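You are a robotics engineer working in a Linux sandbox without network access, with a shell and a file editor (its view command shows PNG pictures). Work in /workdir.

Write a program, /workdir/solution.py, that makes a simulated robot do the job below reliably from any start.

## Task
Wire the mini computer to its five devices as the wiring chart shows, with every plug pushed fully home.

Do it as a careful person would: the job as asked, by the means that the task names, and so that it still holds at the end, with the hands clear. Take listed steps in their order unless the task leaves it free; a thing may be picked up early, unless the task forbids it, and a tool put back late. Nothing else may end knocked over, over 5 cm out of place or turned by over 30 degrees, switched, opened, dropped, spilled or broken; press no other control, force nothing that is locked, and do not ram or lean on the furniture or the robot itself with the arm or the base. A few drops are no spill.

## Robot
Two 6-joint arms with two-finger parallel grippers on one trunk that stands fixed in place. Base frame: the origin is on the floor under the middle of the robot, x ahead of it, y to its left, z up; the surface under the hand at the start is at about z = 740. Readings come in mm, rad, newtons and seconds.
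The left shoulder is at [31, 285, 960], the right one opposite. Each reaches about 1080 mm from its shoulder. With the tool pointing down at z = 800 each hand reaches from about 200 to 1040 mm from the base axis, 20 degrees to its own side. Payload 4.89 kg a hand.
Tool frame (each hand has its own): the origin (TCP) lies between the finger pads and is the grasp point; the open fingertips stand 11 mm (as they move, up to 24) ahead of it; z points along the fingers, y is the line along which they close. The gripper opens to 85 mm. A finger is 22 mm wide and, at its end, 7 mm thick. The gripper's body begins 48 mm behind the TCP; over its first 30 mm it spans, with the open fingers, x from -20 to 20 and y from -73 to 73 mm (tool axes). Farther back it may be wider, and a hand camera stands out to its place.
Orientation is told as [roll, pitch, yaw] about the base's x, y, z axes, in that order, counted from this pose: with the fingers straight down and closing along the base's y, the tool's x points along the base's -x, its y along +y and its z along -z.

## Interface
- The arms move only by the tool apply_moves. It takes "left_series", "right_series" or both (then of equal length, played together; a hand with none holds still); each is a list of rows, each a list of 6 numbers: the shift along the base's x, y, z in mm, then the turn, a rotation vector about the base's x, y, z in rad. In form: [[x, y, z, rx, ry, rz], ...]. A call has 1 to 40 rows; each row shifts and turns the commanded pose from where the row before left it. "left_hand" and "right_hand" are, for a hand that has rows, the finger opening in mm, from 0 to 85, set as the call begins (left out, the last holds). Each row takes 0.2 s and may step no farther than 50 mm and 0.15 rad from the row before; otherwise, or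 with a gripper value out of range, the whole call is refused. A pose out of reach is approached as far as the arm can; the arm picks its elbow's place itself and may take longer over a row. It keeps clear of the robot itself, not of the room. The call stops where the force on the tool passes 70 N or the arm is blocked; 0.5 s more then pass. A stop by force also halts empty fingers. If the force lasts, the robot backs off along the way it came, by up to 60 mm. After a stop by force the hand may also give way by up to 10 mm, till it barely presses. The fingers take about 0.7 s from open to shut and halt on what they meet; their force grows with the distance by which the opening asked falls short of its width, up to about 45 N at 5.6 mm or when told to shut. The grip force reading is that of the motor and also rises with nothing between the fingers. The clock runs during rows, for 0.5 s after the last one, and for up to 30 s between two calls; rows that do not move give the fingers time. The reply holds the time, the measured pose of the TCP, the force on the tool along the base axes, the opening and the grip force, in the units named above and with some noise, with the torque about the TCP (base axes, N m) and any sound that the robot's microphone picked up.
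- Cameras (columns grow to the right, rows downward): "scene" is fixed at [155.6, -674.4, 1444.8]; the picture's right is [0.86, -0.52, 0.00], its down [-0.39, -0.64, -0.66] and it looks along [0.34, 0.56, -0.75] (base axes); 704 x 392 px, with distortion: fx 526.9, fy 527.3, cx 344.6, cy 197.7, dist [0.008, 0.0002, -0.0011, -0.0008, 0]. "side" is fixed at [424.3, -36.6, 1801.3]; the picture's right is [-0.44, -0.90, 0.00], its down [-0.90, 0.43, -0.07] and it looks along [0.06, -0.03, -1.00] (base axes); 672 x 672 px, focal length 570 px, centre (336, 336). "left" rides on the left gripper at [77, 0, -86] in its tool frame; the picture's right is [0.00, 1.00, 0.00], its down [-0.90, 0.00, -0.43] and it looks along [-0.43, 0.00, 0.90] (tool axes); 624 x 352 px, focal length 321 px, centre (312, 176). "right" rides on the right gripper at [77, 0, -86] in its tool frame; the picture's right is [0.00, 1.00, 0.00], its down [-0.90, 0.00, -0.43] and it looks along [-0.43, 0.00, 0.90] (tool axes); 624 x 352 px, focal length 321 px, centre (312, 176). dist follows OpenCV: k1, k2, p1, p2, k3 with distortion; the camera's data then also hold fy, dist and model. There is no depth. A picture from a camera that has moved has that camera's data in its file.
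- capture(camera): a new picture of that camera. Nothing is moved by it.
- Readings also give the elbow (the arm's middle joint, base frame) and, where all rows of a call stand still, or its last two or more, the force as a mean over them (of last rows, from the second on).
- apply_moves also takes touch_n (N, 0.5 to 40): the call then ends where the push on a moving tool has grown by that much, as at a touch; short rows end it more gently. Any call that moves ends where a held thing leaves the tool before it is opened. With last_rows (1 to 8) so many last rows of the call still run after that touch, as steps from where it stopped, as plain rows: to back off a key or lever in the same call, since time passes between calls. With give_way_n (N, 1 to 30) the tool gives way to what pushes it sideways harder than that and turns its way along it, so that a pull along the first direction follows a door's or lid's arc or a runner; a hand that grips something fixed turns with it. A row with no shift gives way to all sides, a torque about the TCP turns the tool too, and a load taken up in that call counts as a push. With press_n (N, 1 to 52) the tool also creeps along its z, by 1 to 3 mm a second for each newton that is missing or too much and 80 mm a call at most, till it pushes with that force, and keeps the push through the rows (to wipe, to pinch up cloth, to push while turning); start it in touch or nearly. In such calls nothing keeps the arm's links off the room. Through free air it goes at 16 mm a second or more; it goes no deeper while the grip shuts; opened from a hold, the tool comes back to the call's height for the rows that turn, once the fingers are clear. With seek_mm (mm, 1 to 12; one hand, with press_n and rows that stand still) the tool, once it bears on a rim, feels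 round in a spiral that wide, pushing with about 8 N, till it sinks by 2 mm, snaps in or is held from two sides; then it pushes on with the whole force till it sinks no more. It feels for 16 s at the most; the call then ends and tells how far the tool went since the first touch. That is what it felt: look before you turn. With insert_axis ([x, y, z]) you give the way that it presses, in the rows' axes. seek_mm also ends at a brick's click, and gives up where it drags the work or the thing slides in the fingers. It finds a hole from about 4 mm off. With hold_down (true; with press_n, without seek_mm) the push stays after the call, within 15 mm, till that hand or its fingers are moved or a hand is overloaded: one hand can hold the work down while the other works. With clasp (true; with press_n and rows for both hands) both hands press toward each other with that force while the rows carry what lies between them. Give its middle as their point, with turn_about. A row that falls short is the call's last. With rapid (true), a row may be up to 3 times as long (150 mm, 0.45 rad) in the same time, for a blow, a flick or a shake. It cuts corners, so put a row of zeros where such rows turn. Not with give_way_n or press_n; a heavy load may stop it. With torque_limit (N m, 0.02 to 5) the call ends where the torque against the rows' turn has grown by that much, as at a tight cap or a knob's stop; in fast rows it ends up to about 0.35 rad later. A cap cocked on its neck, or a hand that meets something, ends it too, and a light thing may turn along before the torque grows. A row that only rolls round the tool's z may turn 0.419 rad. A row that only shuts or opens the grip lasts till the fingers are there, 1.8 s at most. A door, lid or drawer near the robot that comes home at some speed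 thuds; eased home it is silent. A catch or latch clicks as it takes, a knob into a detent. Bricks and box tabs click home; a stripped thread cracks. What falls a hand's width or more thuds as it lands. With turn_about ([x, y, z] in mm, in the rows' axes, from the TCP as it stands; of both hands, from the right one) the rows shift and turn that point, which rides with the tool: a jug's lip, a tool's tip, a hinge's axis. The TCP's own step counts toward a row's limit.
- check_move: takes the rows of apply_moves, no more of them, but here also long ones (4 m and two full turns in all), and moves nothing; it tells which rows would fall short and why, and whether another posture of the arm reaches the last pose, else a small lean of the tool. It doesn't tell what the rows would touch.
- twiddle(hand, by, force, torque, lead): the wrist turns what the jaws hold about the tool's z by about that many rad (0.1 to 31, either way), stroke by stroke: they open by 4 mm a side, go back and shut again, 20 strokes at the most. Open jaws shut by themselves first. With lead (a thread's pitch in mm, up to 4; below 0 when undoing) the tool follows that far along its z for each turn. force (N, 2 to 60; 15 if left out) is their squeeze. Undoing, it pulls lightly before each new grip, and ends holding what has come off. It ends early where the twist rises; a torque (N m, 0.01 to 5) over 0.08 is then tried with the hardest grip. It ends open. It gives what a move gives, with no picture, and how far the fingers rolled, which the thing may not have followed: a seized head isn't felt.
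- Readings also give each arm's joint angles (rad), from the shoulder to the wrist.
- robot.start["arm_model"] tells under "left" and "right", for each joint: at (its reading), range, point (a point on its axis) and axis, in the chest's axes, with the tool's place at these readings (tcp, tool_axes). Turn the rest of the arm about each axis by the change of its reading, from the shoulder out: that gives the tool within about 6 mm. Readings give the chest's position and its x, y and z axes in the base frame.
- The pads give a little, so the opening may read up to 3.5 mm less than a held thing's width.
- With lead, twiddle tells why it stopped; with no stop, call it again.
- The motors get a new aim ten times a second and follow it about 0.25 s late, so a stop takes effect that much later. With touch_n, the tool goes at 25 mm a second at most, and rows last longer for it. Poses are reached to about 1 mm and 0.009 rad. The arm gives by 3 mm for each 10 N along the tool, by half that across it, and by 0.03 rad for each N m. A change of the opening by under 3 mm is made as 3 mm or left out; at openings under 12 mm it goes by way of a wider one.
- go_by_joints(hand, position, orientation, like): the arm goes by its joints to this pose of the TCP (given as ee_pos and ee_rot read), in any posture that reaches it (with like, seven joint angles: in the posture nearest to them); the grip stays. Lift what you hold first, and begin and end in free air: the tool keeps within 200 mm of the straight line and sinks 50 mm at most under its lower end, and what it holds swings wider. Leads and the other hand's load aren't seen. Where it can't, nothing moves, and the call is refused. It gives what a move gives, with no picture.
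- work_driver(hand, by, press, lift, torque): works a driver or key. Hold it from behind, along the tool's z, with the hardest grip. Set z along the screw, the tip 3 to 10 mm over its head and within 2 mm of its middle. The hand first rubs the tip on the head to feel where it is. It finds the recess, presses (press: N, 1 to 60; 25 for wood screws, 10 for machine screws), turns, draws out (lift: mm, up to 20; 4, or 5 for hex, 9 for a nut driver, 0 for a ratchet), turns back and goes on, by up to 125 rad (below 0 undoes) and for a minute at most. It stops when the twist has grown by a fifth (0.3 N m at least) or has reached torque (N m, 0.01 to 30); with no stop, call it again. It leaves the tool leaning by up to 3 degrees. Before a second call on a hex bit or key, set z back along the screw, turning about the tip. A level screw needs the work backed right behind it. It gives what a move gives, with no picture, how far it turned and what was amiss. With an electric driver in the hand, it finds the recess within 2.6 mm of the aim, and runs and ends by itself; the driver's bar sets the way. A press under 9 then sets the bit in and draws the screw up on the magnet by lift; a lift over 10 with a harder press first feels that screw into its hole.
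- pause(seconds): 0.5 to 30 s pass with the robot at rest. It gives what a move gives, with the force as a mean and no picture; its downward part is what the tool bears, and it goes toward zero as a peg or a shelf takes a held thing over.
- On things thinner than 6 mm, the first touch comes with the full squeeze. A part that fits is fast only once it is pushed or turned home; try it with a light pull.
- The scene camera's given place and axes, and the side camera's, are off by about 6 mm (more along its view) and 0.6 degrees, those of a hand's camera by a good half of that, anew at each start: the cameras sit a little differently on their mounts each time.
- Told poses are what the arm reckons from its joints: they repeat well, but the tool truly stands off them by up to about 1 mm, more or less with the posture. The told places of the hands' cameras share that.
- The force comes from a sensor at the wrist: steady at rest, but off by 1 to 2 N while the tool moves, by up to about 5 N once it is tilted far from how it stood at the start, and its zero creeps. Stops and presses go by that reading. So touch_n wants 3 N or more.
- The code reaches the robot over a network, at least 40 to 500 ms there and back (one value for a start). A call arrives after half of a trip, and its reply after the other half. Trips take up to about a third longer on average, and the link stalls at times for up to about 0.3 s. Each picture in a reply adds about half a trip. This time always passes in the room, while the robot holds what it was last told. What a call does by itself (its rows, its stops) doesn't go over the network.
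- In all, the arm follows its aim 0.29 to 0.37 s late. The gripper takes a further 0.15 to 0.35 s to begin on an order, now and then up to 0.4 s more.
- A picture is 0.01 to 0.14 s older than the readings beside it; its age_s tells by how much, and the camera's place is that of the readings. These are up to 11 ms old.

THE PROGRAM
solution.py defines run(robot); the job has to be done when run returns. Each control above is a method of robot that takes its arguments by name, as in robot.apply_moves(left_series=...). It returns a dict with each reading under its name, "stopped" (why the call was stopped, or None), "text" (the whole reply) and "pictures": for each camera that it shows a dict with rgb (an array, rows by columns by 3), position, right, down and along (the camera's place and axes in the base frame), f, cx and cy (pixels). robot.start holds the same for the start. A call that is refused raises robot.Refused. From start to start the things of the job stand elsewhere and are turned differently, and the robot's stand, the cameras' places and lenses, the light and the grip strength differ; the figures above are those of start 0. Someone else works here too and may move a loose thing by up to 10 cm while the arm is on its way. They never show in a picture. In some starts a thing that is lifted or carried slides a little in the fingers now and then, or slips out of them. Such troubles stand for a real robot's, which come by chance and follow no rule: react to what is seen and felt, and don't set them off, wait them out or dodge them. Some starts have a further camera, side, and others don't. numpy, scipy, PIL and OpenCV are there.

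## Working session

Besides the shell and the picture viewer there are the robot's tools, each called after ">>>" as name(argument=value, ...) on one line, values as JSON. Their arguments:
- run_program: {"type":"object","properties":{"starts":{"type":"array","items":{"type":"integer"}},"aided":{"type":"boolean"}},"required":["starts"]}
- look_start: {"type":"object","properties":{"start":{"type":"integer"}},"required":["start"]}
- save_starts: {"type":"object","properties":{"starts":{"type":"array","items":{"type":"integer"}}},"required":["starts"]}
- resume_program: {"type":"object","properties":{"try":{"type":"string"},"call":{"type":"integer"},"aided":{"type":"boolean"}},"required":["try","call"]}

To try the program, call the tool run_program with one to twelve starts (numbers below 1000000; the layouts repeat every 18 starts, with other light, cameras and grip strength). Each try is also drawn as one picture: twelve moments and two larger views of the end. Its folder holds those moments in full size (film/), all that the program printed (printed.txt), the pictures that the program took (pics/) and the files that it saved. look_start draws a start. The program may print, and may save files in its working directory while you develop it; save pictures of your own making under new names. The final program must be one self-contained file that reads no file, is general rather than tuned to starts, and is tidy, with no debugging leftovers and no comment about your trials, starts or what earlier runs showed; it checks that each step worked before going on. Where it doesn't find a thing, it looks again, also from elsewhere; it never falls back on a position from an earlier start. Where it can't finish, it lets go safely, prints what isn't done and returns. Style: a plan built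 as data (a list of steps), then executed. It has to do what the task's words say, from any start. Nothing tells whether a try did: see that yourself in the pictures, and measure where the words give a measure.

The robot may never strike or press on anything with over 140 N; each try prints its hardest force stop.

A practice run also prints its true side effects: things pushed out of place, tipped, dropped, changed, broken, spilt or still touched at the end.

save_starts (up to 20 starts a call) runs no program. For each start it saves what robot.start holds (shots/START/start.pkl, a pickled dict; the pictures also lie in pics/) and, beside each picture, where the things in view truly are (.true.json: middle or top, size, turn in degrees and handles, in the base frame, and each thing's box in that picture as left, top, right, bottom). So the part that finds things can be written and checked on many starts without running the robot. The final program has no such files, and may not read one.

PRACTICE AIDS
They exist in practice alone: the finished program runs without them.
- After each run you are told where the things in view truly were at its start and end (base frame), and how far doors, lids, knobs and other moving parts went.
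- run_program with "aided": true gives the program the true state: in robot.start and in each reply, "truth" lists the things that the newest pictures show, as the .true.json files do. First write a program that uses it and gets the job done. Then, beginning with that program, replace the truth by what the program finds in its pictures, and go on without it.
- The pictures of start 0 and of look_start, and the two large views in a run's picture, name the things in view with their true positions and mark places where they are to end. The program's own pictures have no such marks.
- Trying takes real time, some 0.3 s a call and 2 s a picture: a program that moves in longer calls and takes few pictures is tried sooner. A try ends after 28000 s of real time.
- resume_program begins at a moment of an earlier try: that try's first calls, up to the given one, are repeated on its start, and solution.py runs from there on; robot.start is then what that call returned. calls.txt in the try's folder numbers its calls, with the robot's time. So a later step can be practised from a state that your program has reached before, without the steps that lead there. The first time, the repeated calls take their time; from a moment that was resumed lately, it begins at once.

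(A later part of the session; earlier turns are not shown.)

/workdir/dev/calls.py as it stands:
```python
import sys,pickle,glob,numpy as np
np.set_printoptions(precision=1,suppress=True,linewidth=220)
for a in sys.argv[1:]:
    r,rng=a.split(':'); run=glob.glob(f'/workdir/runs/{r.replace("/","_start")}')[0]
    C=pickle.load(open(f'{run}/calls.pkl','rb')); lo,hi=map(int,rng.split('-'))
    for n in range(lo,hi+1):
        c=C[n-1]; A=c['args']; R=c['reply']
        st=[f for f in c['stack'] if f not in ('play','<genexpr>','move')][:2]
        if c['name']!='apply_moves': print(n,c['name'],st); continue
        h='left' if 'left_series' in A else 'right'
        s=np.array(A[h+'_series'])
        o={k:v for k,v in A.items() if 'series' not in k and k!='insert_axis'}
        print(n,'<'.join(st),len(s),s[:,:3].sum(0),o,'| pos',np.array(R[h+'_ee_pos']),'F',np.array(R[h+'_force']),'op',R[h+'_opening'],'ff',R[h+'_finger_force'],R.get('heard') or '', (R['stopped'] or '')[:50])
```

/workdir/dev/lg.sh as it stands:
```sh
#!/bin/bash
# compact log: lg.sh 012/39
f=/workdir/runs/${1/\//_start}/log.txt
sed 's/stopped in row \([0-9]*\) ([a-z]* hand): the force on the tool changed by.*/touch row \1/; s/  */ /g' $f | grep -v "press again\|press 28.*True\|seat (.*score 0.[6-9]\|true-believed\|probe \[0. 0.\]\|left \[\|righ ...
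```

View /workdir/runs/016_start102/film.png

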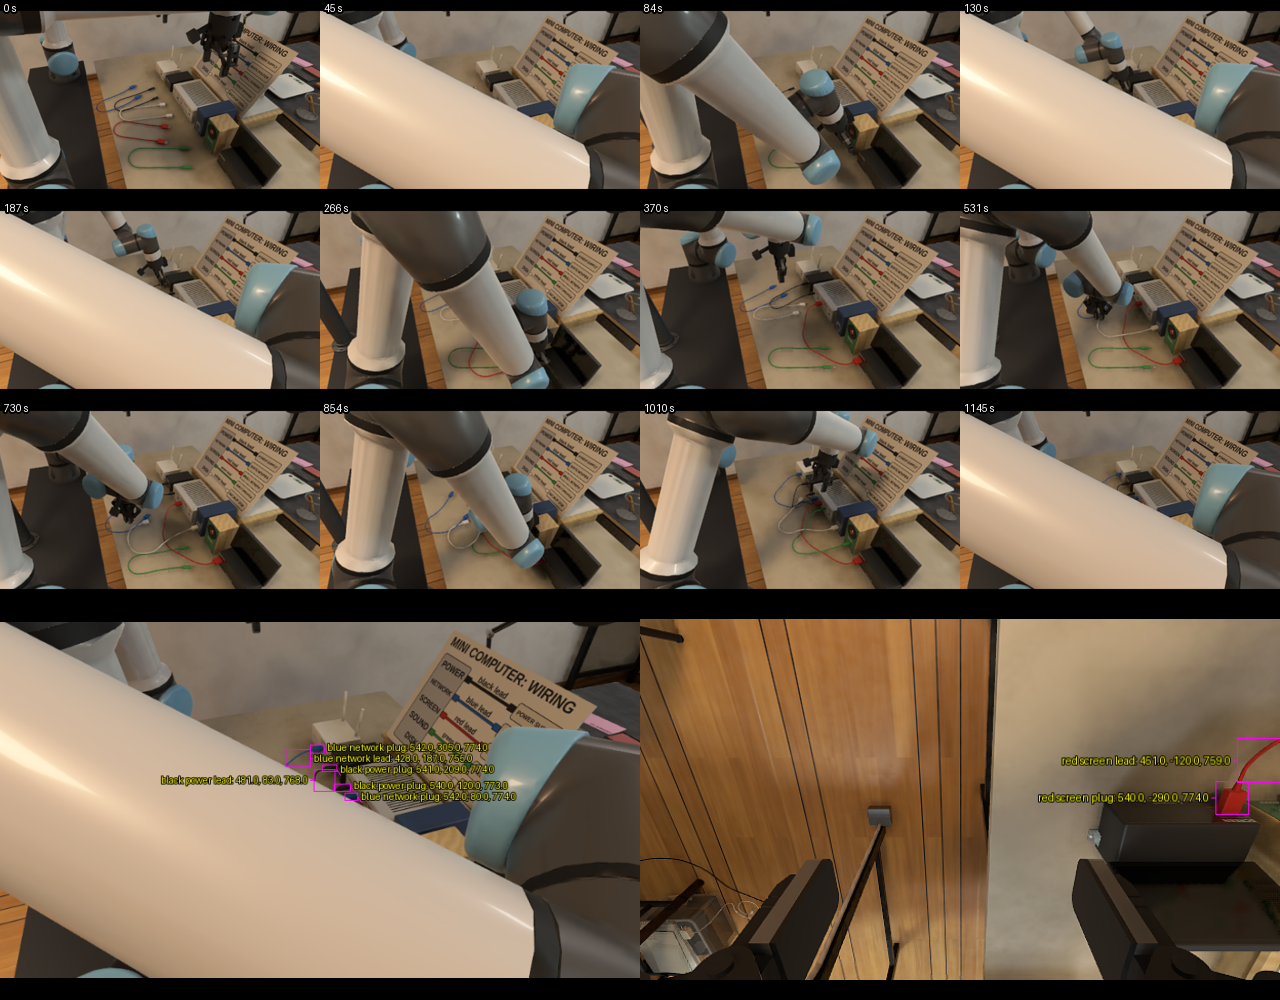

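```bash
cd /workdir; dev/lg.sh 016/102 | sed -n 1,200p | grep -v "opening\|short\|pick<" | cut -c1-140; cat dev/show.py
```

```text
[49] survey [<black [474.3 228. 745.7] 11deg 0.87>, <black [465.6 146.8 745.7] 13deg 0.84>]
[51] inspect <black [465.6 146.3 745.7] 14deg 0.91> clutter [0, 0, 0, 0, 0, 0, 4]
[52] grip 0 tilt 15.0 turn 0.0
[67] seated (black, 'computer')
[69] survey [<black [476.5 229.5 745.7] 6deg 0.88>]
[71] inspect <black [475.7 230.3 745.7] 6deg 0.93> clutter [0, 0, 0, 0, 0, 0, 0]
[72] grip 0 tilt 15.0 turn 0.0
[87] seated (black, 'power supply')
[90] survey [<red [ 393.3 -122.3 745.5] -31deg 0.94>, <red [436.5 -49.5 745.5] -29deg 0.93>]
[92] inspect <red [ 393.8 -122.4 745.5] -31deg 0.96> clutter [0, 2, 0, 0, 0, 0, 0]
[93] grip 0 tilt 15.0 turn 0.0
[108] seated (red, 'screen')
[110] survey [<red [445.3 -52.7 745.5] 43deg 0.94>]
[112] inspect <red [445.4 -52.2 745.5] 43deg 0.96> clutter [0, 0, 0, 0, 0, 0, 0]
[113] grip 0 tilt 15.0 turn 0.0
[128] seated (red, 'computer')
[130] survey [<white [480.5 90. 745. ] -14deg 0.83>, <white [481.3 6.8 745. ] -12deg 0.80>]
[132] inspect <white [482.6 6. 745. ] -13deg 0.84> clutter [63, 71, 0, 0, 0, 0, 0]
[133] grip 2 tilt 0.0 turn 0.0
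[137] lay ready <white [430.4 44. 745. ] -5deg 1.00> lift 6
[143] survey [<white [479.7 90. 745. ] -12deg 0.84>, <white [429.4 43.8 745. ] 3deg 0.80>]
[145] inspect <white [430. 42.6 745. ] 1deg 0.85> clutter [0, 2, 0, 0, 0, 0, 0]
[146] grip 0 tilt 15.0 turn 0.0
[161] seated (white, 'disk')
[163] survey [<white [479.4 124. 745. ] 12deg 0.50>]
[165] survey []
[167] survey []
[169] survey []
[171] survey [<white [479.9 123.9 745. ] 16deg 0.77>]
[173] inspect <white [479.7 124.1 745. ] 16deg 0.76> clutter [24, 56]
[174] grip 0 tilt 15.0 turn 0.0
[178] stop: carry<insert touch row 21
[179] lay ready <white [454.5 148. 745. ] 7deg 1.00> lift 50
[185] survey []
[187] survey []
[189] survey []
[191] survey []
[193] survey []
[195] draw [348.8 35.5 739.5] [-41.2 -56.6 -0. ] cost 22.0
[201] white lead: no loose plug was in view
[203] survey [<white [410.2 86.3 745. ] 38deg 0.83>]
[205] inspect <white [411.2 85.9 745. ] 37deg 0.59> clutter [232, 96, 78, 80, 74, 40, 30]
[210] draw [327.5 2.3 739.5] [-37.1 -59.4 -0. ] cost 14.0
[218] survey [<white [380.7 25.9 745. ] 25deg 0.85>]
[220] inspect <white [381.5 25.3 745. ] 25deg 0.84> clutter [85, 88, 80, 80, 55, 37, 22]
[221] grip 0 tilt 15.0 turn 0.0
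[223] white lead: something is in the fingers' way
[227] survey [<white [381. 29.4 745. ] 24deg 0.85>]
[229] inspect <white [382. 28.9 745. ] 24deg 0.84> clutter [87, 88, 81, 77, 57, 39, 21]
[230] grip 6 tilt 0.0 turn 24.0
[234] lay ready <white [366.4 -27.9 745. ] 9deg 1.00> lift 6
[240] survey [<white [365.7 -4.4 745. ] 7deg 0.79>]
[242] inspect <white [366.7 -4.9 745. ] 7deg 0.81> clutter [48, 86, 81, 74, 66, 43, 26]
[243] grip 0 tilt 15.0 turn 0.0
[245] white lead: something is in the fingers' way
[249] survey [<white [366.5 0.5 745. ] 8deg 0.78>]
[251] inspect <white [367.2 -0.3 745. ] 7deg 0.81> clutter [55, 89, 81, 82, 71, 46, 26]
[252] grip 0 tilt 15.0 turn 0.0
[254] white lead: something is in the fingers' way
[258] survey [<white [367.6 5.1 745. ] 9deg 0.82>]
[260] inspect <white [368.7 4.2 745. ] 7deg 0.81> clutter [54, 89, 82, 76, 70, 46, 25]
[263] white lead: its cord can't be taken
[265] survey [<white [367.9 5.1 745. ] 9deg 0.80>]
[267] inspect <white [368.8 4.4 745. ] 8deg 0.82> clutter [54, 89, 81, 78, 69, 46, 25]
[268] grip 6 tilt 0.0 turn 39.0
[272] lay ready <white [366.4 -27.9 745. ] 3deg 1.00> lift 6
[278] survey [<green [ 438.7 -259.8 745. ] -18deg 0.94>, <green [ 469.3 -180.5 745. ] -11deg 0.93>]
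[280] inspect <green [ 470. -180.6 745. ] -11deg 0.94> clutter [0, 0, 9, 67, 64, 8, 0]
[281] grip 0 tilt 15.0 turn 0.0
[296] seated (green, 'computer')
[298] survey [<green [ 456.3 -278.1 745. ] -32deg 0.94>]
[300] inspect <green [ 456.5 -277.5 745. ] -30deg 0.95> clutter [0, 0, 0, 0, 0, 0, 0]
[301] grip 0 tilt 15.0 turn 0.0
[316] seated (green, 'speaker')
[319] survey [<blue [356.6 213.3 746.2] 54deg 0.84>, <blue [380. 30.5 746.2] 38deg 0.83>]
[321] inspect <blue [357.1 213.8 746.2] 54deg 0.91> clutter [0, 0, 0, 0, 0, 0, 0]
[322] grip 0 tilt 15.0 turn 0.0
[337] seated (blue, 'router')
[339] survey [<blue [463.5 98.9 746.2] 24deg 0.88>]
[341] inspect <blue [463.8 100.1 746.2] 24deg 0.95> clutter [1, 109, 92, 53, 42, 96, 104]
[342] grip 0 tilt 15.0 turn 0.0
[351] press 28 529.2 False
[352] press 40 536.8 True
[358] seated (blue, 'computer')
[377] seat (white, 'computer') gap -0.33 off -12.0 score 0.0
[379] seat (white, 'computer') gap -6.0 off -2.74 score 0.0
[383] survey [<white [484.3 127.6 745. ] 42deg 0.86>]
[385] inspect <white [484.3 126.6 745. ] 42deg 0.95> clutter [0, 0, 0, 3, 52, 89, 58]
[386] grip 0 tilt 15.0 turn 0.0
[401] seated (white, 'computer')
[424] All ten plugs are home.
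[424] real 1417 sim 1115.1 1144.9
exec(open('/workdir/dev/runlib.py').read())
# usage: show.py cols scale run:n[,n..][:m] ...   (m = add colour maps, c = crop)
cols,scale=int(sys.argv[1]),float(sys.argv[2]); ims=[]
for a in sys.argv[3:]:
    p=a.split(':'); run=glob.glob(f'/workdir/runs/{p[0].replace("/","_start")}')[0]; cs=captures(run); fl=p[2] if len(p)>2 else ''
    for part in p[1].split(','):
        if '-' in part:
            lo,hi=map(int,part.split('-')); sel=[c for c in cs if lo<=c['n']<=hi and ('s' not in fl or c['stack'][1]=='__init__') and ('i' not in fl or c['stack'][1]=='inspect')]
        else: sel=[min(cs,key=lambda c:abs(c['n']-int(part)))]
        for c in sel:
            v=c['view']; im=[v.picture['rgb'][:,:,::-1]]
            if 'm' in fl: im.append(paint(colour_maps(v,c['row'])))
            for i in im:
                if 'c' in fl: i=i[20:260,192:432]
                ims.append(label(i[::-1,::-1].copy(),f"{p[0]}:{c['n']}"))
mont(ims,cols,'/workdir/tmp/m.png',scale)
```

```bash
cd /workdir; python3 dev/show.py 3 0.8 016/102:49,130,163,173,187,203,218,240,383
```

```text
(no output)
```

View /workdir/tmp/m.png

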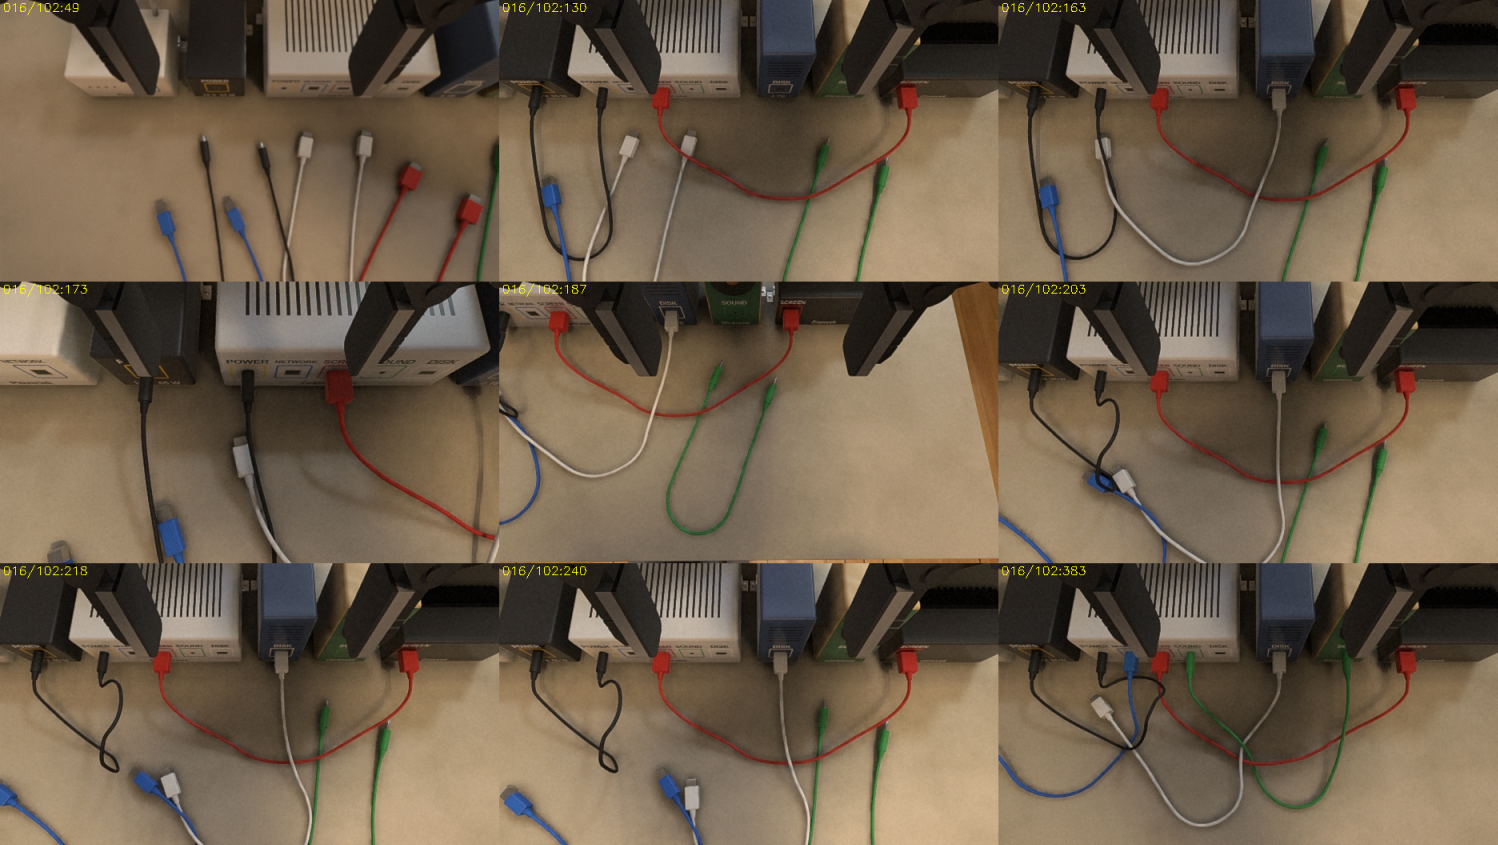

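```bash
cd /workdir; dev/lg.sh 016/111 | sed -n '/\[169\]/,/\[210\]/p' | head -24; dev/lg.sh 016/110 | sed -n '/\[201\]/,/\[215\]/p' | head -14; python3 dev/show.py 3 0.8 016/111:169,171,179,181 016/110:203,212; python3 dev/calls.py 016/111:171-178 | cut -c1-220
```

```text
[169] survey [<green [ 540.2 -366.2 745.2] -5deg 0.94>, <green [ 545.8 -282.6 745.2] -5deg 0.71>]
[171] inspect <green [ 533.7 -282.2 745.2] -5deg 0.74> clutter [23, 0, 0, 0, 0, 0]
[172] grip 0 tilt 15.0 turn 0.0
[174] short -0.29
[175] opening 0.0
[175] green lead: the fingers caught nothing
[179] survey [<green [ 540.2 -366.4 745.2] -5deg 0.94>, <green [ 534.1 -284. 745.2] -7deg 0.73>]
[181] inspect <green [ 537.2 -284.7 745.2] -6deg 0.77> clutter [24, 0, 0, 0, 0, 0, 0]
[182] grip 1 tilt 0.0 turn 0.0
[184] stop: pick<handle_plug touch row 14
[184] short -0.67
[185] opening 2.9
[186] lay ready <green [ 491.1 -286.5 745.2] -2deg 1.00> lift 6
[192] survey [<green [ 540.2 -366.5 745.2] -5deg 0.94>, <green [ 501. -285.1 745.2] -3deg 0.93>]
[194] inspect <green [ 500.9 -285.4 745.2] -3deg 0.95> clutter [0, 0, 0, 0, 0, 0, 0]
[195] grip 0 tilt 15.0 turn 0.0
[197] short -0.69
[198] opening 10.8
[210] seated (green, 'computer')
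[201] survey [<green [ 507.7 -262.9 745.4] -37deg 0.93>]
[203] inspect <green [ 507.6 -263.2 745.4] -36deg 0.94> clutter [0, 0, 0, 0, 0, 0, 0]
[204] grip 0 tilt 15.0 turn 0.0
[206] stop: pick<handle_plug touch row 11
[206] short 22.26
[206] green lead: something is in the fingers' way
[210] survey [<green [ 507.4 -263. 745.4] -38deg 0.94>]
[212] inspect <green [ 507.8 -262.8 745.4] -36deg 0.95> clutter [0, 0, 0, 0, 0, 0, 0]
[213] grip 1 tilt 0.0 turn 0.0
[215] short -0.23
171 capture ['look', '__init__']
172 check_move ['reaches', 'possible']
173 travel<pick 7 [-52.5  -1.8 -67.1] {'right_hand': 18.0} | pos [ 525.7 -282.2  822.6] F [-0.4 -0.3  1.1] op 17.9 ff 0.1  
174 pick<handle_plug 14 [ -0.3   0.7 -55.7] {'touch_n': 4} | pos [ 525.9 -282.1  766.6] F [-0.3 -1.3  2.6] op 17.9 ff 0.0  
175 grip<pick 4 [0. 0. 0.] {'right_hand': 0.0} | pos [ 525.  -281.8  772.3] F [-5.6  0.3 16.3] op 0.0 ff 31.5  
176 grip<let_go 4 [0. 0. 0.] {'right_hand': 17.0} | pos [ 524.8 -281.8  771.8] F [-0.4 -0.5  0.6] op 16.8 ff 0.1  
177 let_go<connect 11 [-25.   -0.  187.9] {'touch_n': 5} | pos [ 500.6 -281.9  954.4] F [-0.5 -0.4  0.4] op 16.8 ff 0.0  
178 travel<__init__ 7 [ 61.9 127.5  45.1] {'right_hand': 85.0} | pos [ 562.2 -154.6  999.1] F [ 0.   0.7 -1.2] op 85.2 ff 0.0  
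```

View /workdir/tmp/m.png

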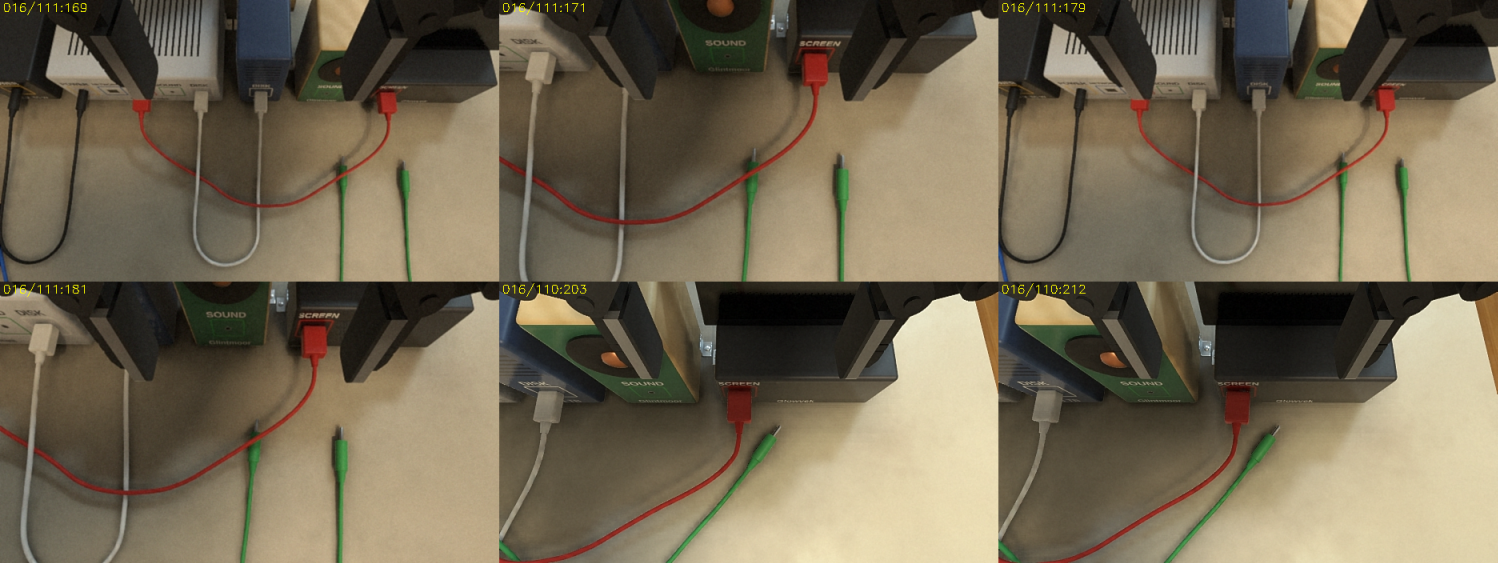

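>>> run_program(starts=[120,138,156,119,137,155,112,113,114,115,116,117])

```text
start 120: the program ran to its end; ended at 860 s after 354 calls; force stops 0; side effects: none; picture: runs/017_start120/film.png
truly, at the start (base frame, mm): blue network lead middle [263.0, 188.0, 743.0]; blue network plug middle [381.0, 274.0, 746.0], turned -68.0 degrees; blue network plug middle [385.0, 184.0, 746.0], turned -64.0 degrees; black power lead middle [345.0, 163.0, 743.0]; black power plug middle [473.0, 227.0, 746.0], turned -80.0 degrees; black power plug middle [464.0, 146.0, 746.0], turned -77.0 degrees; white disk lead middle [357.0, 72.0, 743.0]; white disk plug middle [479.0, 89.0, 745.0], turned -102.0 degrees; white disk plug middle [481.0, 7.0, 745.0], turned -103.0 degrees; red screen lead middle [308.0, -22.0, 743.0]; red screen plug middle [437.0, -50.0, 746.0], turned -121.0 degrees; red screen plug middle [394.0, -122.0, 746.0], turned -121.0 degrees; green sound lead middle [336.0, -177.0, 742.0]; green sound plug middle [471.0, -182.0, 745.0], turned -110.0 degrees; green sound plug middle [442.0, -261.0, 745.0], turned -110.0 degrees; wiring chart middle [814.0, 40.0, 943.0], turned -90.0 degrees
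truly, at the end (base frame, mm): blue network lead middle [426.0, 191.0, 757.0]; blue network plug middle [542.0, 305.0, 774.0], turned -90.0 degrees; blue network plug middle [542.0, 80.0, 774.0], turned -90.0 degrees; black power lead middle [450.0, 107.0, 764.0]; black power plug middle [541.0, 210.0, 774.0], turned -89.0 degrees; black power plug middle [540.0, 120.0, 774.0], turned -90.0 degrees; white disk lead middle [429.0, -39.0, 756.0]; white disk plug middle [540.0, -40.0, 774.0], turned -90.0 degrees; white disk plug middle [540.0, -120.0, 774.0], turned -90.0 degrees; red screen lead middle [452.0, -116.0, 760.0]; red screen plug middle [540.0, 40.0, 774.0], turned -90.0 degrees; red screen plug middle [540.0, -289.0, 774.0], turned -93.0 degrees; green sound lead middle [427.0, -118.0, 757.0]; green sound plug middle [543.0, 0.0, 774.0], turned -90.0 degrees; green sound plug middle [543.0, -210.0, 774.0], turned -90.0 degrees
2 setbacks; 3 lays; 10 probes; [354] All ten plugs are home. [354] real 1694 sim 834.6 859.7

start 138: the program ran to its end; ended at 852 s after 326 calls; force stops 0; side effects: none; picture: runs/017_start138/film.png
truly, at the start (base frame, mm): blue network lead middle [263.0, 188.0, 743.0]; blue network plug middle [381.0, 274.0, 746.0], turned -68.0 degrees; blue network plug middle [385.0, 184.0, 746.0], turned -64.0 degrees; black power lead middle [345.0, 163.0, 743.0]; black power plug middle [473.0, 227.0, 746.0], turned -80.0 degrees; black power plug middle [464.0, 146.0, 746.0], turned -77.0 degrees; white disk lead middle [357.0, 72.0, 743.0]; white disk plug middle [479.0, 90.0, 745.0], turned -102.0 degrees; white disk plug middle [481.0, 7.0, 745.0], turned -103.0 degrees; red screen lead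 middle [308.0, -22.0, 743.0]; red screen plug middle [437.0, -50.0, 746.0], turned -121.0 degrees; red screen plug middle [394.0, -122.0, 746.0], turned -121.0 degrees; green sound lead middle [336.0, -177.0, 742.0]; green sound plug middle [471.0, -181.0, 745.0], turned -110.0 degrees; green sound plug middle [442.0, -260.0, 745.0], turned -110.0 degrees; wiring chart middle [814.0, 40.0, 943.0], turned -90.0 degrees
truly, at the end (base frame, mm): blue network lead middle [426.0, 191.0, 757.0]; blue network plug middle [542.0, 305.0, 773.0], turned -90.0 degrees; blue network plug middle [542.0, 80.0, 774.0], turned -91.0 degrees; black power lead middle [418.0, 167.0, 752.0]; black power plug middle [541.0, 210.0, 774.0], turned -90.0 degrees; black power plug middle [540.0, 120.0, 773.0], turned -90.0 degrees; white disk lead middle [429.0, -40.0, 756.0]; white disk plug middle [540.0, -39.0, 774.0], turned -90.0 degrees; white disk plug middle [540.0, -120.0, 774.0], turned -90.0 degrees; red screen lead middle [451.0, -118.0, 759.0]; red screen plug middle [540.0, 40.0, 774.0], turned -90.0 degrees; red screen plug middle [540.0, -289.0, 774.0], turned -92.0 degrees; green sound lead middle [427.0, -119.0, 757.0]; green sound plug middle [543.0, 0.0, 774.0], turned -89.0 degrees; green sound plug middle [543.0, -210.0, 774.0], turned -90.0 degrees
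1 setbacks; 3 lays; 10 probes; [326] All ten plugs are home. [326] real 1475 sim 823.8 851.6

start 156: the program ran to its end; ended at 900 s after 339 calls; force stops 0; side effects: none; picture: runs/017_start156/film.png
truly, at the start (base frame, mm): blue network lead middle [263.0, 188.0, 743.0]; blue network plug middle [381.0, 274.0, 746.0], turned -68.0 degrees; blue network plug middle [385.0, 184.0, 746.0], turned -64.0 degrees; black power lead middle [345.0, 163.0, 743.0]; black power plug middle [473.0, 227.0, 746.0], turned -80.0 degrees; black power plug middle [464.0, 146.0, 746.0], turned -77.0 degrees; white disk lead middle [357.0, 72.0, 743.0]; white disk plug middle [479.0, 89.0, 745.0], turned -102.0 degrees; white disk plug middle [481.0, 7.0, 745.0], turned -103.0 degrees; red screen lead middle [308.0, -22.0, 743.0]; red screen plug middle [437.0, -50.0, 746.0], turned -121.0 degrees; red screen plug middle [394.0, -122.0, 746.0], turned -121.0 degrees; green sound lead middle [336.0, -177.0, 742.0]; green sound plug middle [471.0, -182.0, 745.0], turned -110.0 degrees; green sound plug middle [442.0, -261.0, 745.0], turned -110.0 degrees; wiring chart middle [814.0, 40.0, 943.0], turned -90.0 degrees
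truly, at the end (base frame, mm): blue network lead middle [426.0, 191.0, 756.0]; blue network plug middle [542.0, 305.0, 773.0], turned -90.0 degrees; blue network plug middle [542.0, 80.0, 774.0], turned -90.0 degrees; black power lead middle [453.0, 101.0, 759.0]; black power plug middle [541.0, 210.0, 774.0], turned -89.0 degrees; black power plug middle [540.0, 120.0, 773.0], turned -90.0 degrees; white disk lead middle [429.0, -38.0, 756.0]; white disk plug middle [540.0, -40.0, 774.0], turned -90.0 degrees; white disk plug middle [540.0, -119.0, 773.0], turned -91.0 degrees; red screen lead middle [451.0, -119.0, 760.0]; red screen plug middle [540.0, 40.0, 774.0], turned -90.0 degrees; red screen plug middle [540.0, -290.0, 774.0], turned -91.0 degrees; green sound lead middle [427.0, -118.0, 757.0]; green sound plug middle [543.0, 0.0, 774.0], turned -90.0 degrees; green sound plug middle [543.0, -210.0, 774.0], turned -90.0 degrees
2 setbacks; 3 lays; 10 probes; [339] All ten plugs are home. [339] real 1703 sim 871.5 899.6

start 119: the program ran to its end; ended at 902 s after 378 calls; force stops 0; side effects: none; picture: runs/017_start119/film.png
truly, at the start (base frame, mm): blue network lead middle [322.0, 333.0, 743.0]; blue network plug middle [455.0, 346.0, 746.0], turned -103.0 degrees; blue network plug middle [437.0, 264.0, 746.0], turned -103.0 degrees; black power lead middle [329.0, 224.0, 743.0]; black power plug middle [461.0, 215.0, 746.0], turned -112.0 degrees; black power plug middle [429.0, 138.0, 746.0], turned -112.0 degrees; white disk lead middle [364.0, 26.0, 747.0]; white disk plug middle [489.0, 49.0, 745.0], turned -97.0 degrees; white disk plug middle [478.0, -34.0, 745.0], turned -97.0 degrees; red screen lead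 middle [280.0, -3.0, 742.0]; red screen plug middle [399.0, 55.0, 746.0], turned -83.0 degrees; red screen plug middle [409.0, -29.0, 746.0], turned -83.0 degrees; green sound lead middle [368.0, -278.0, 742.0]; green sound plug middle [502.0, -269.0, 745.0], turned -104.0 degrees; green sound plug middle [482.0, -350.0, 745.0], turned -104.0 degrees; wiring chart middle [814.0, 40.0, 943.0], turned -90.0 degrees
truly, at the end (base frame, mm): blue network lead middle [426.0, 191.0, 758.0]; blue network plug middle [542.0, 305.0, 774.0], turned -90.0 degrees; blue network plug middle [542.0, 80.0, 774.0], turned -90.0 degrees; black power lead middle [417.0, 160.0, 754.0]; black power plug middle [541.0, 210.0, 774.0], turned -90.0 degrees; black power plug middle [541.0, 120.0, 773.0], turned -90.0 degrees; white disk lead middle [421.0, -82.0, 758.0]; white disk plug middle [540.0, -40.0, 774.0], turned -90.0 degrees; white disk plug middle [540.0, -120.0, 774.0], turned -90.0 degrees; red screen lead middle [452.0, -125.0, 754.0]; red screen plug middle [540.0, 40.0, 774.0], turned -90.0 degrees; red screen plug middle [540.0, -290.0, 774.0], turned -89.0 degrees; green sound lead middle [424.0, -102.0, 758.0]; green sound plug middle [543.0, 0.0, 774.0], turned -90.0 degrees; green sound plug middle [543.0, -210.0, 773.0], turned -90.0 degrees
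1 setbacks; 6 lays; 10 probes; [378] All ten plugs are home. [378] real 1531 sim 876.8 901.7

start 137: the program ran to its end; ended at 865 s after 383 calls; force stops 0; side effects: none; picture: runs/017_start137/film.png
truly, at the start (base frame, mm): blue network lead middle [322.0, 333.0, 743.0]; blue network plug middle [455.0, 346.0, 746.0], turned -103.0 degrees; blue network plug middle [437.0, 264.0, 746.0], turned -103.0 degrees; black power lead middle [329.0, 224.0, 743.0]; black power plug middle [461.0, 215.0, 746.0], turned -112.0 degrees; black power plug middle [429.0, 138.0, 746.0], turned -112.0 degrees; white disk lead middle [364.0, 26.0, 747.0]; white disk plug middle [489.0, 49.0, 745.0], turned -97.0 degrees; white disk plug middle [478.0, -34.0, 745.0], turned -97.0 degrees; red screen lead middle [280.0, -3.0, 742.0]; red screen plug middle [399.0, 55.0, 746.0], turned -83.0 degrees; red screen plug middle [409.0, -29.0, 746.0], turned -83.0 degrees; green sound lead middle [368.0, -278.0, 742.0]; green sound plug middle [502.0, -269.0, 745.0], turned -104.0 degrees; green sound plug middle [482.0, -350.0, 745.0], turned -104.0 degrees; wiring chart middle [814.0, 40.0, 943.0], turned -90.0 degrees
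truly, at the end (base frame, mm): blue network lead middle [426.0, 191.0, 758.0]; blue network plug middle [542.0, 305.0, 774.0], turned -90.0 degrees; blue network plug middle [542.0, 80.0, 774.0], turned -90.0 degrees; black power lead middle [417.0, 160.0, 754.0]; black power plug middle [541.0, 210.0, 774.0], turned -90.0 degrees; black power plug middle [541.0, 120.0, 774.0], turned -90.0 degrees; white disk lead middle [421.0, -82.0, 757.0]; white disk plug middle [540.0, -40.0, 774.0], turned -90.0 degrees; white disk plug middle [540.0, -120.0, 773.0], turned -90.0 degrees; red screen lead middle [452.0, -126.0, 754.0]; red screen plug middle [540.0, 40.0, 774.0], turned -89.0 degrees; red screen plug middle [540.0, -291.0, 774.0], turned -88.0 degrees; green sound lead middle [424.0, -103.0, 758.0]; green sound plug middle [543.0, 0.0, 774.0], turned -90.0 degrees; green sound plug middle [543.0, -210.0, 774.0], turned -90.0 degrees
5 setbacks; 5 lays; 10 probes; [383] All ten plugs are home. [383] real 1506 sim 841.7 864.9

start 155: the program ran to its end; ended at 843 s after 349 calls; force stops 0; side effects: none; picture: runs/017_start155/film.png
truly, at the start (base frame, mm): blue network lead middle [322.0, 333.0, 743.0]; blue network plug middle [455.0, 346.0, 746.0], turned -103.0 degrees; blue network plug middle [437.0, 264.0, 746.0], turned -103.0 degrees; black power lead middle [329.0, 224.0, 743.0]; black power plug middle [461.0, 215.0, 746.0], turned -112.0 degrees; black power plug middle [429.0, 138.0, 746.0], turned -112.0 degrees; white disk lead middle [364.0, 26.0, 747.0]; white disk plug middle [489.0, 49.0, 745.0], turned -97.0 degrees; white disk plug middle [478.0, -34.0, 745.0], turned -97.0 degrees; red screen lead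 middle [280.0, -3.0, 742.0]; red screen plug middle [399.0, 55.0, 746.0], turned -83.0 degrees; red screen plug middle [409.0, -29.0, 746.0], turned -83.0 degrees; green sound lead middle [368.0, -278.0, 742.0]; green sound plug middle [502.0, -269.0, 745.0], turned -104.0 degrees; green sound plug middle [482.0, -350.0, 745.0], turned -104.0 degrees; wiring chart middle [814.0, 40.0, 943.0], turned -90.0 degrees
truly, at the end (base frame, mm): blue network lead middle [426.0, 191.0, 758.0]; blue network plug middle [542.0, 305.0, 774.0], turned -90.0 degrees; blue network plug middle [542.0, 80.0, 774.0], turned -90.0 degrees; black power lead middle [417.0, 160.0, 754.0]; black power plug middle [541.0, 210.0, 774.0], turned -90.0 degrees; black power plug middle [540.0, 120.0, 773.0], turned -90.0 degrees; white disk lead middle [421.0, -82.0, 758.0]; white disk plug middle [540.0, -40.0, 774.0], turned -90.0 degrees; white disk plug middle [540.0, -120.0, 774.0], turned -90.0 degrees; red screen lead middle [453.0, -125.0, 754.0]; red screen plug middle [540.0, 40.0, 774.0], turned -90.0 degrees; red screen plug middle [540.0, -291.0, 774.0], turned -88.0 degrees; green sound lead middle [424.0, -104.0, 758.0]; green sound plug middle [543.0, 0.0, 774.0], turned -90.0 degrees; green sound plug middle [543.0, -210.0, 774.0], turned -90.0 degrees
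1 setbacks; 4 lays; 10 probes; [349] All ten plugs are home. [349] real 1403 sim 817.5 842.8

start 112: the program ran to its end; ended at 1058 s after 404 calls; force stops 0; side effects: none; picture: runs/017_start112/film.png
truly, at the start (base frame, mm): blue network lead middle [354.0, 148.0, 743.0]; blue network plug middle [462.0, 228.0, 746.0], turned -72.0 degrees; blue network plug middle [488.0, 148.0, 746.0], turned -72.0 degrees; black power lead middle [266.0, -31.0, 742.0]; black power plug middle [391.0, 12.0, 746.0], turned -90.0 degrees; black power plug middle [392.0, -72.0, 746.0], turned -90.0 degrees; white disk lead middle [374.0, -31.0, 744.0]; white disk plug middle [494.0, 18.0, 745.0], turned -86.0 degrees; white disk plug middle [500.0, -66.0, 745.0], turned -86.0 degrees; red screen lead middle [378.0, -189.0, 743.0]; red screen plug middle [498.0, -137.0, 746.0], turned -86.0 degrees; red screen plug middle [503.0, -221.0, 746.0], turned -86.0 degrees; green sound lead middle [279.0, -300.0, 742.0]; green sound plug middle [393.0, -230.0, 745.0], turned -76.0 degrees; green sound plug middle [413.0, -311.0, 745.0], turned -76.0 degrees; wiring chart middle [813.0, -55.0, 943.0], turned -90.0 degrees
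truly, at the end (base frame, mm): blue network lead middle [426.0, 91.0, 758.0]; blue network plug middle [542.0, 205.0, 774.0], turned -90.0 degrees; blue network plug middle [542.0, -20.0, 774.0], turned -90.0 degrees; black power lead middle [418.0, 72.0, 753.0]; black power plug middle [540.0, 110.0, 774.0], turned -89.0 degrees; black power plug middle [541.0, 20.0, 774.0], turned -90.0 degrees; white disk lead middle [421.0, -184.0, 756.0]; white disk plug middle [540.0, -140.0, 774.0], turned -90.0 degrees; white disk plug middle [541.0, -220.0, 774.0], turned -90.0 degrees; red screen lead middle [452.0, -222.0, 757.0]; red screen plug middle [540.0, -60.0, 774.0], turned -90.0 degrees; red screen plug middle [541.0, -390.0, 774.0], turned -90.0 degrees; green sound lead middle [424.0, -203.0, 757.0]; green sound plug middle [543.0, -100.0, 774.0], turned -90.0 degrees; green sound plug middle [543.0, -310.0, 774.0], turned -90.0 degrees
4 setbacks; 5 lays; 10 probes; [404] All ten plugs are home. [404] real 1903 sim 1031.2 1057.7

start 113: the program ran to its end; ended at 697 s after 304 calls; force stops 0; side effects: none; picture: runs/017_start113/film.png
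truly, at the start (base frame, mm): blue network lead middle [265.0, 195.0, 742.0]; blue network plug middle [398.0, 213.0, 746.0], turned -101.0 degrees; blue network plug middle [383.0, 131.0, 746.0], turned -101.0 degrees; black power lead middle [383.0, 78.0, 746.0]; black power plug middle [469.0, 171.0, 746.0], turned -58.0 degrees; black power plug middle [513.0, 99.0, 746.0], turned -58.0 degrees; white disk lead middle [370.0, -43.0, 742.0]; white disk plug middle [483.0, 20.0, 745.0], turned -87.0 degrees; white disk plug middle [503.0, -62.0, 745.0], turned -78.0 degrees; red screen lead middle [277.0, -60.0, 743.0]; red screen plug middle [400.0, -29.0, 746.0], turned -95.0 degrees; red screen plug middle [404.0, -104.0, 746.0], turned -89.0 degrees; green sound lead middle [346.0, -371.0, 742.0]; green sound plug middle [445.0, -280.0, 745.0], turned -66.0 degrees; green sound plug middle [480.0, -357.0, 745.0], turned -66.0 degrees; wiring chart middle [814.0, -10.0, 943.0], turned -90.0 degrees
truly, at the end (base frame, mm): blue network lead middle [426.0, 141.0, 756.0]; blue network plug middle [542.0, 255.0, 774.0], turned -90.0 degrees; blue network plug middle [542.0, 30.0, 774.0], turned -90.0 degrees; black power lead middle [420.0, 124.0, 757.0]; black power plug middle [541.0, 160.0, 774.0], turned -90.0 degrees; black power plug middle [541.0, 70.0, 774.0], turned -90.0 degrees; white disk lead middle [418.0, -115.0, 755.0]; white disk plug middle [540.0, -90.0, 774.0], turned -90.0 degrees; white disk plug middle [540.0, -170.0, 773.0], turned -91.0 degrees; red screen lead middle [458.0, -162.0, 762.0]; red screen plug middle [540.0, -10.0, 774.0], turned -89.0 degrees; red screen plug middle [540.0, -339.0, 774.0], turned -93.0 degrees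; green sound lead middle [424.0, -153.0, 758.0]; green sound plug middle [543.0, -50.0, 774.0], turned -90.0 degrees; green sound plug middle [543.0, -260.0, 774.0], turned -90.0 degrees
0 setbacks; 1 lays; 10 probes; [304] All ten plugs are home. [304] real 1301 sim 673.0 697.3

start 114: the program ran to its end; ended at 716 s after 282 calls; force stops 0; side effects: none; picture: runs/017_start114/film.png
truly, at the start (base frame, mm): blue network lead middle [260.0, 202.0, 742.0]; blue network plug middle [365.0, 290.0, 746.0], turned -67.0 degrees; blue network plug middle [390.0, 209.0, 746.0], turned -65.0 degrees; black power lead middle [373.0, 110.0, 742.0]; black power plug middle [481.0, 175.0, 746.0], turned -71.0 degrees; black power plug middle [509.0, 96.0, 746.0], turned -71.0 degrees; white disk lead middle [307.0, 13.0, 742.0]; white disk plug middle [427.0, 69.0, 745.0], turned -84.0 degrees; white disk plug middle [436.0, -14.0, 745.0], turned -84.0 degrees; red screen lead middle [337.0, -98.0, 743.0]; red screen plug middle [470.0, -99.0, 746.0], turned -109.0 degrees; red screen plug middle [443.0, -178.0, 746.0], turned -109.0 degrees; green sound lead middle [349.0, -262.0, 742.0]; green sound plug middle [477.0, -220.0, 745.0], turned -90.0 degrees; green sound plug middle [477.0, -304.0, 745.0], turned -90.0 degrees; wiring chart middle [814.0, -10.0, 943.0], turned -90.0 degrees
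truly, at the end (base frame, mm): blue network lead middle [426.0, 141.0, 758.0]; blue network plug middle [542.0, 255.0, 774.0], turned -90.0 degrees; blue network plug middle [542.0, 30.0, 774.0], turned -90.0 degrees; black power lead middle [418.0, 130.0, 754.0]; black power plug middle [541.0, 160.0, 773.0], turned -90.0 degrees; black power plug middle [541.0, 70.0, 774.0], turned -90.0 degrees; white disk lead middle [426.0, -95.0, 756.0]; white disk plug middle [540.0, -90.0, 774.0], turned -90.0 degrees; white disk plug middle [541.0, -170.0, 774.0], turned -90.0 degrees; red screen lead middle [452.0, -169.0, 760.0]; red screen plug middle [540.0, -10.0, 774.0], turned -90.0 degrees; red screen plug middle [541.0, -340.0, 774.0], turned -91.0 degrees; green sound lead middle [429.0, -172.0, 758.0]; green sound plug middle [543.0, -50.0, 774.0], turned -89.0 degrees; green sound plug middle [543.0, -260.0, 773.0], turned -89.0 degrees
0 setbacks; 1 lays; 10 probes; [282] All ten plugs are home. [282] real 1226 sim 688.8 715.8

start 115: the program ran to its end; ended at 671 s after 284 calls; force stops 0; side effects: none; picture: runs/017_start115/film.png
truly, at the start (base frame, mm): blue network lead middle [347.0, 158.0, 743.0]; blue network plug middle [458.0, 233.0, 746.0], turned -74.0 degrees; blue network plug middle [481.0, 152.0, 746.0], turned -74.0 degrees; black power lead middle [430.0, 128.0, 746.0]; black power plug middle [559.0, 123.0, 746.0], turned -111.0 degrees; black power plug middle [529.0, 44.0, 746.0], turned -111.0 degrees; white disk lead middle [361.0, -92.0, 742.0]; white disk plug middle [487.0, -51.0, 745.0], turned -91.0 degrees; white disk plug middle [486.0, -135.0, 745.0], turned -91.0 degrees; red screen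 lead middle [359.0, -237.0, 743.0]; red screen plug middle [474.0, -177.0, 746.0], turned -79.0 degrees; red screen plug middle [490.0, -249.0, 746.0], turned -80.0 degrees; green sound lead middle [360.0, -271.0, 744.0]; green sound plug middle [494.0, -307.0, 745.0], turned -111.0 degrees; green sound plug middle [439.0, -373.0, 745.0], turned -128.0 degrees; wiring chart middle [864.0, -60.0, 943.0], turned -90.0 degrees
truly, at the end (base frame, mm): blue network lead middle [476.0, 93.0, 756.0]; blue network plug middle [592.0, 205.0, 774.0], turned -90.0 degrees; blue network plug middle [592.0, -20.0, 774.0], turned -90.0 degrees; black power lead middle [474.0, 81.0, 760.0]; black power plug middle [591.0, 110.0, 774.0], turned -90.0 degrees; black power plug middle [591.0, 20.0, 774.0], turned -90.0 degrees; white disk lead middle [468.0, -190.0, 755.0]; white disk plug middle [590.0, -140.0, 774.0], turned -90.0 degrees; white disk plug middle [590.0, -220.0, 774.0], turned -90.0 degrees; red screen lead middle [501.0, -225.0, 756.0]; red screen plug middle [590.0, -60.0, 774.0], turned -90.0 degrees; red screen plug middle [590.0, -390.0, 774.0], turned -91.0 degrees; green sound lead middle [474.0, -204.0, 758.0]; green sound plug middle [593.0, -100.0, 774.0], turned -90.0 degrees; green sound plug middle [593.0, -310.0, 774.0], turned -90.0 degrees
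0 setbacks; 1 lays; 10 probes; [284] All ten plugs are home. [284] real 1147 sim 647.1 671.1

start 116: the program ran to its end; ended at 693 s after 284 calls; force stops 0; side effects: none; picture: runs/017_start116/film.png
truly, at the start (base frame, mm): blue network lead middle [279.0, 263.0, 743.0]; blue network plug middle [395.0, 329.0, 746.0], turned -79.0 degrees; blue network plug middle [412.0, 247.0, 746.0], turned -79.0 degrees; black power lead middle [326.0, 99.0, 743.0]; black power plug middle [447.0, 151.0, 746.0], turned -85.0 degrees; black power plug middle [454.0, 68.0, 746.0], turned -85.0 degrees; white disk lead middle [356.0, -102.0, 742.0]; white disk plug middle [469.0, -33.0, 745.0], turned -77.0 degrees; white disk plug middle [488.0, -115.0, 745.0], turned -77.0 degrees; red screen lead middle [278.0, -89.0, 743.0]; red screen plug middle [386.0, -13.0, 746.0], turned -73.0 degrees; red screen plug middle [411.0, -93.0, 746.0], turned -73.0 degrees; green sound lead middle [295.0, -351.0, 742.0]; green sound plug middle [368.0, -239.0, 745.0], turned -51.0 degrees; green sound plug middle [421.0, -304.0, 745.0], turned -51.0 degrees; wiring chart middle [814.0, -10.0, 943.0], turned -90.0 degrees
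truly, at the end (base frame, mm): blue network lead middle [426.0, 141.0, 758.0]; blue network plug middle [542.0, 255.0, 774.0], turned -90.0 degrees; blue network plug middle [542.0, 30.0, 774.0], turned -90.0 degrees; black power lead middle [418.0, 125.0, 754.0]; black power plug middle [541.0, 160.0, 774.0], turned -90.0 degrees; black power plug middle [541.0, 70.0, 774.0], turned -90.0 degrees; white disk lead middle [418.0, -144.0, 754.0]; white disk plug middle [540.0, -90.0, 774.0], turned -90.0 degrees; white disk plug middle [540.0, -170.0, 774.0], turned -90.0 degrees; red screen lead middle [450.0, -175.0, 759.0]; red screen plug middle [540.0, -10.0, 774.0], turned -90.0 degrees; red screen plug middle [540.0, -340.0, 774.0], turned -91.0 degrees; green sound lead middle [424.0, -154.0, 758.0]; green sound plug middle [543.0, -50.0, 774.0], turned -90.0 degrees; green sound plug middle [543.0, -260.0, 774.0], turned -90.0 degrees
0 setbacks; 1 lays; 10 probes; [284] All ten plugs are home. [284] real 1184 sim 668.0 693.2

start 117: the program ran to its end; ended at 756 s after 314 calls; force stops 0; side effects: none; picture: runs/017_start117/film.png
truly, at the start (base frame, mm): blue network lead middle [276.0, 210.0, 739.0]; blue network plug middle [409.0, 208.0, 746.0], turned -109.0 degrees; blue network plug middle [383.0, 129.0, 747.0], turned -110.0 degrees; black power lead middle [409.0, 143.0, 743.0]; black power plug middle [540.0, 160.0, 746.0], turned -101.0 degrees; black power plug middle [524.0, 77.0, 746.0], turned -101.0 degrees; white disk lead middle [426.0, -14.0, 742.0]; white disk plug middle [549.0, 35.0, 745.0], turned -87.0 degrees; white disk plug middle [554.0, -49.0, 745.0], turned -87.0 degrees; red screen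 lead middle [406.0, -68.0, 743.0]; red screen plug middle [522.0, -7.0, 746.0], turned -81.0 degrees; red screen plug middle [537.0, -90.0, 746.0], turned -80.0 degrees; green sound lead middle [430.0, -238.0, 742.0]; green sound plug middle [563.0, -260.0, 745.0], turned -118.0 degrees; green sound plug middle [524.0, -334.0, 745.0], turned -118.0 degrees; wiring chart middle [864.0, -10.0, 943.0], turned -90.0 degrees
truly, at the end (base frame, mm): blue network lead middle [476.0, 141.0, 758.0]; blue network plug middle [592.0, 255.0, 774.0], turned -90.0 degrees; blue network plug middle [592.0, 30.0, 774.0], turned -90.0 degrees; black power lead middle [468.0, 126.0, 754.0]; black power plug middle [591.0, 160.0, 774.0], turned -90.0 degrees; black power plug middle [591.0, 70.0, 774.0], turned -90.0 degrees; white disk lead middle [467.0, -126.0, 755.0]; white disk plug middle [590.0, -90.0, 774.0], turned -90.0 degrees; white disk plug middle [590.0, -170.0, 774.0], turned -90.0 degrees; red screen lead middle [499.0, -171.0, 760.0]; red screen plug middle [590.0, -10.0, 774.0], turned -89.0 degrees; red screen plug middle [590.0, -340.0, 774.0], turned -91.0 degrees; green sound lead middle [476.0, -163.0, 758.0]; green sound plug middle [593.0, -50.0, 774.0], turned -89.0 degrees; green sound plug middle [593.0, -260.0, 774.0], turned -90.0 degrees
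2 setbacks; 2 lays; 10 probes; [314] All ten plugs are home. [314] real 1317 sim 730.9 755.7
```

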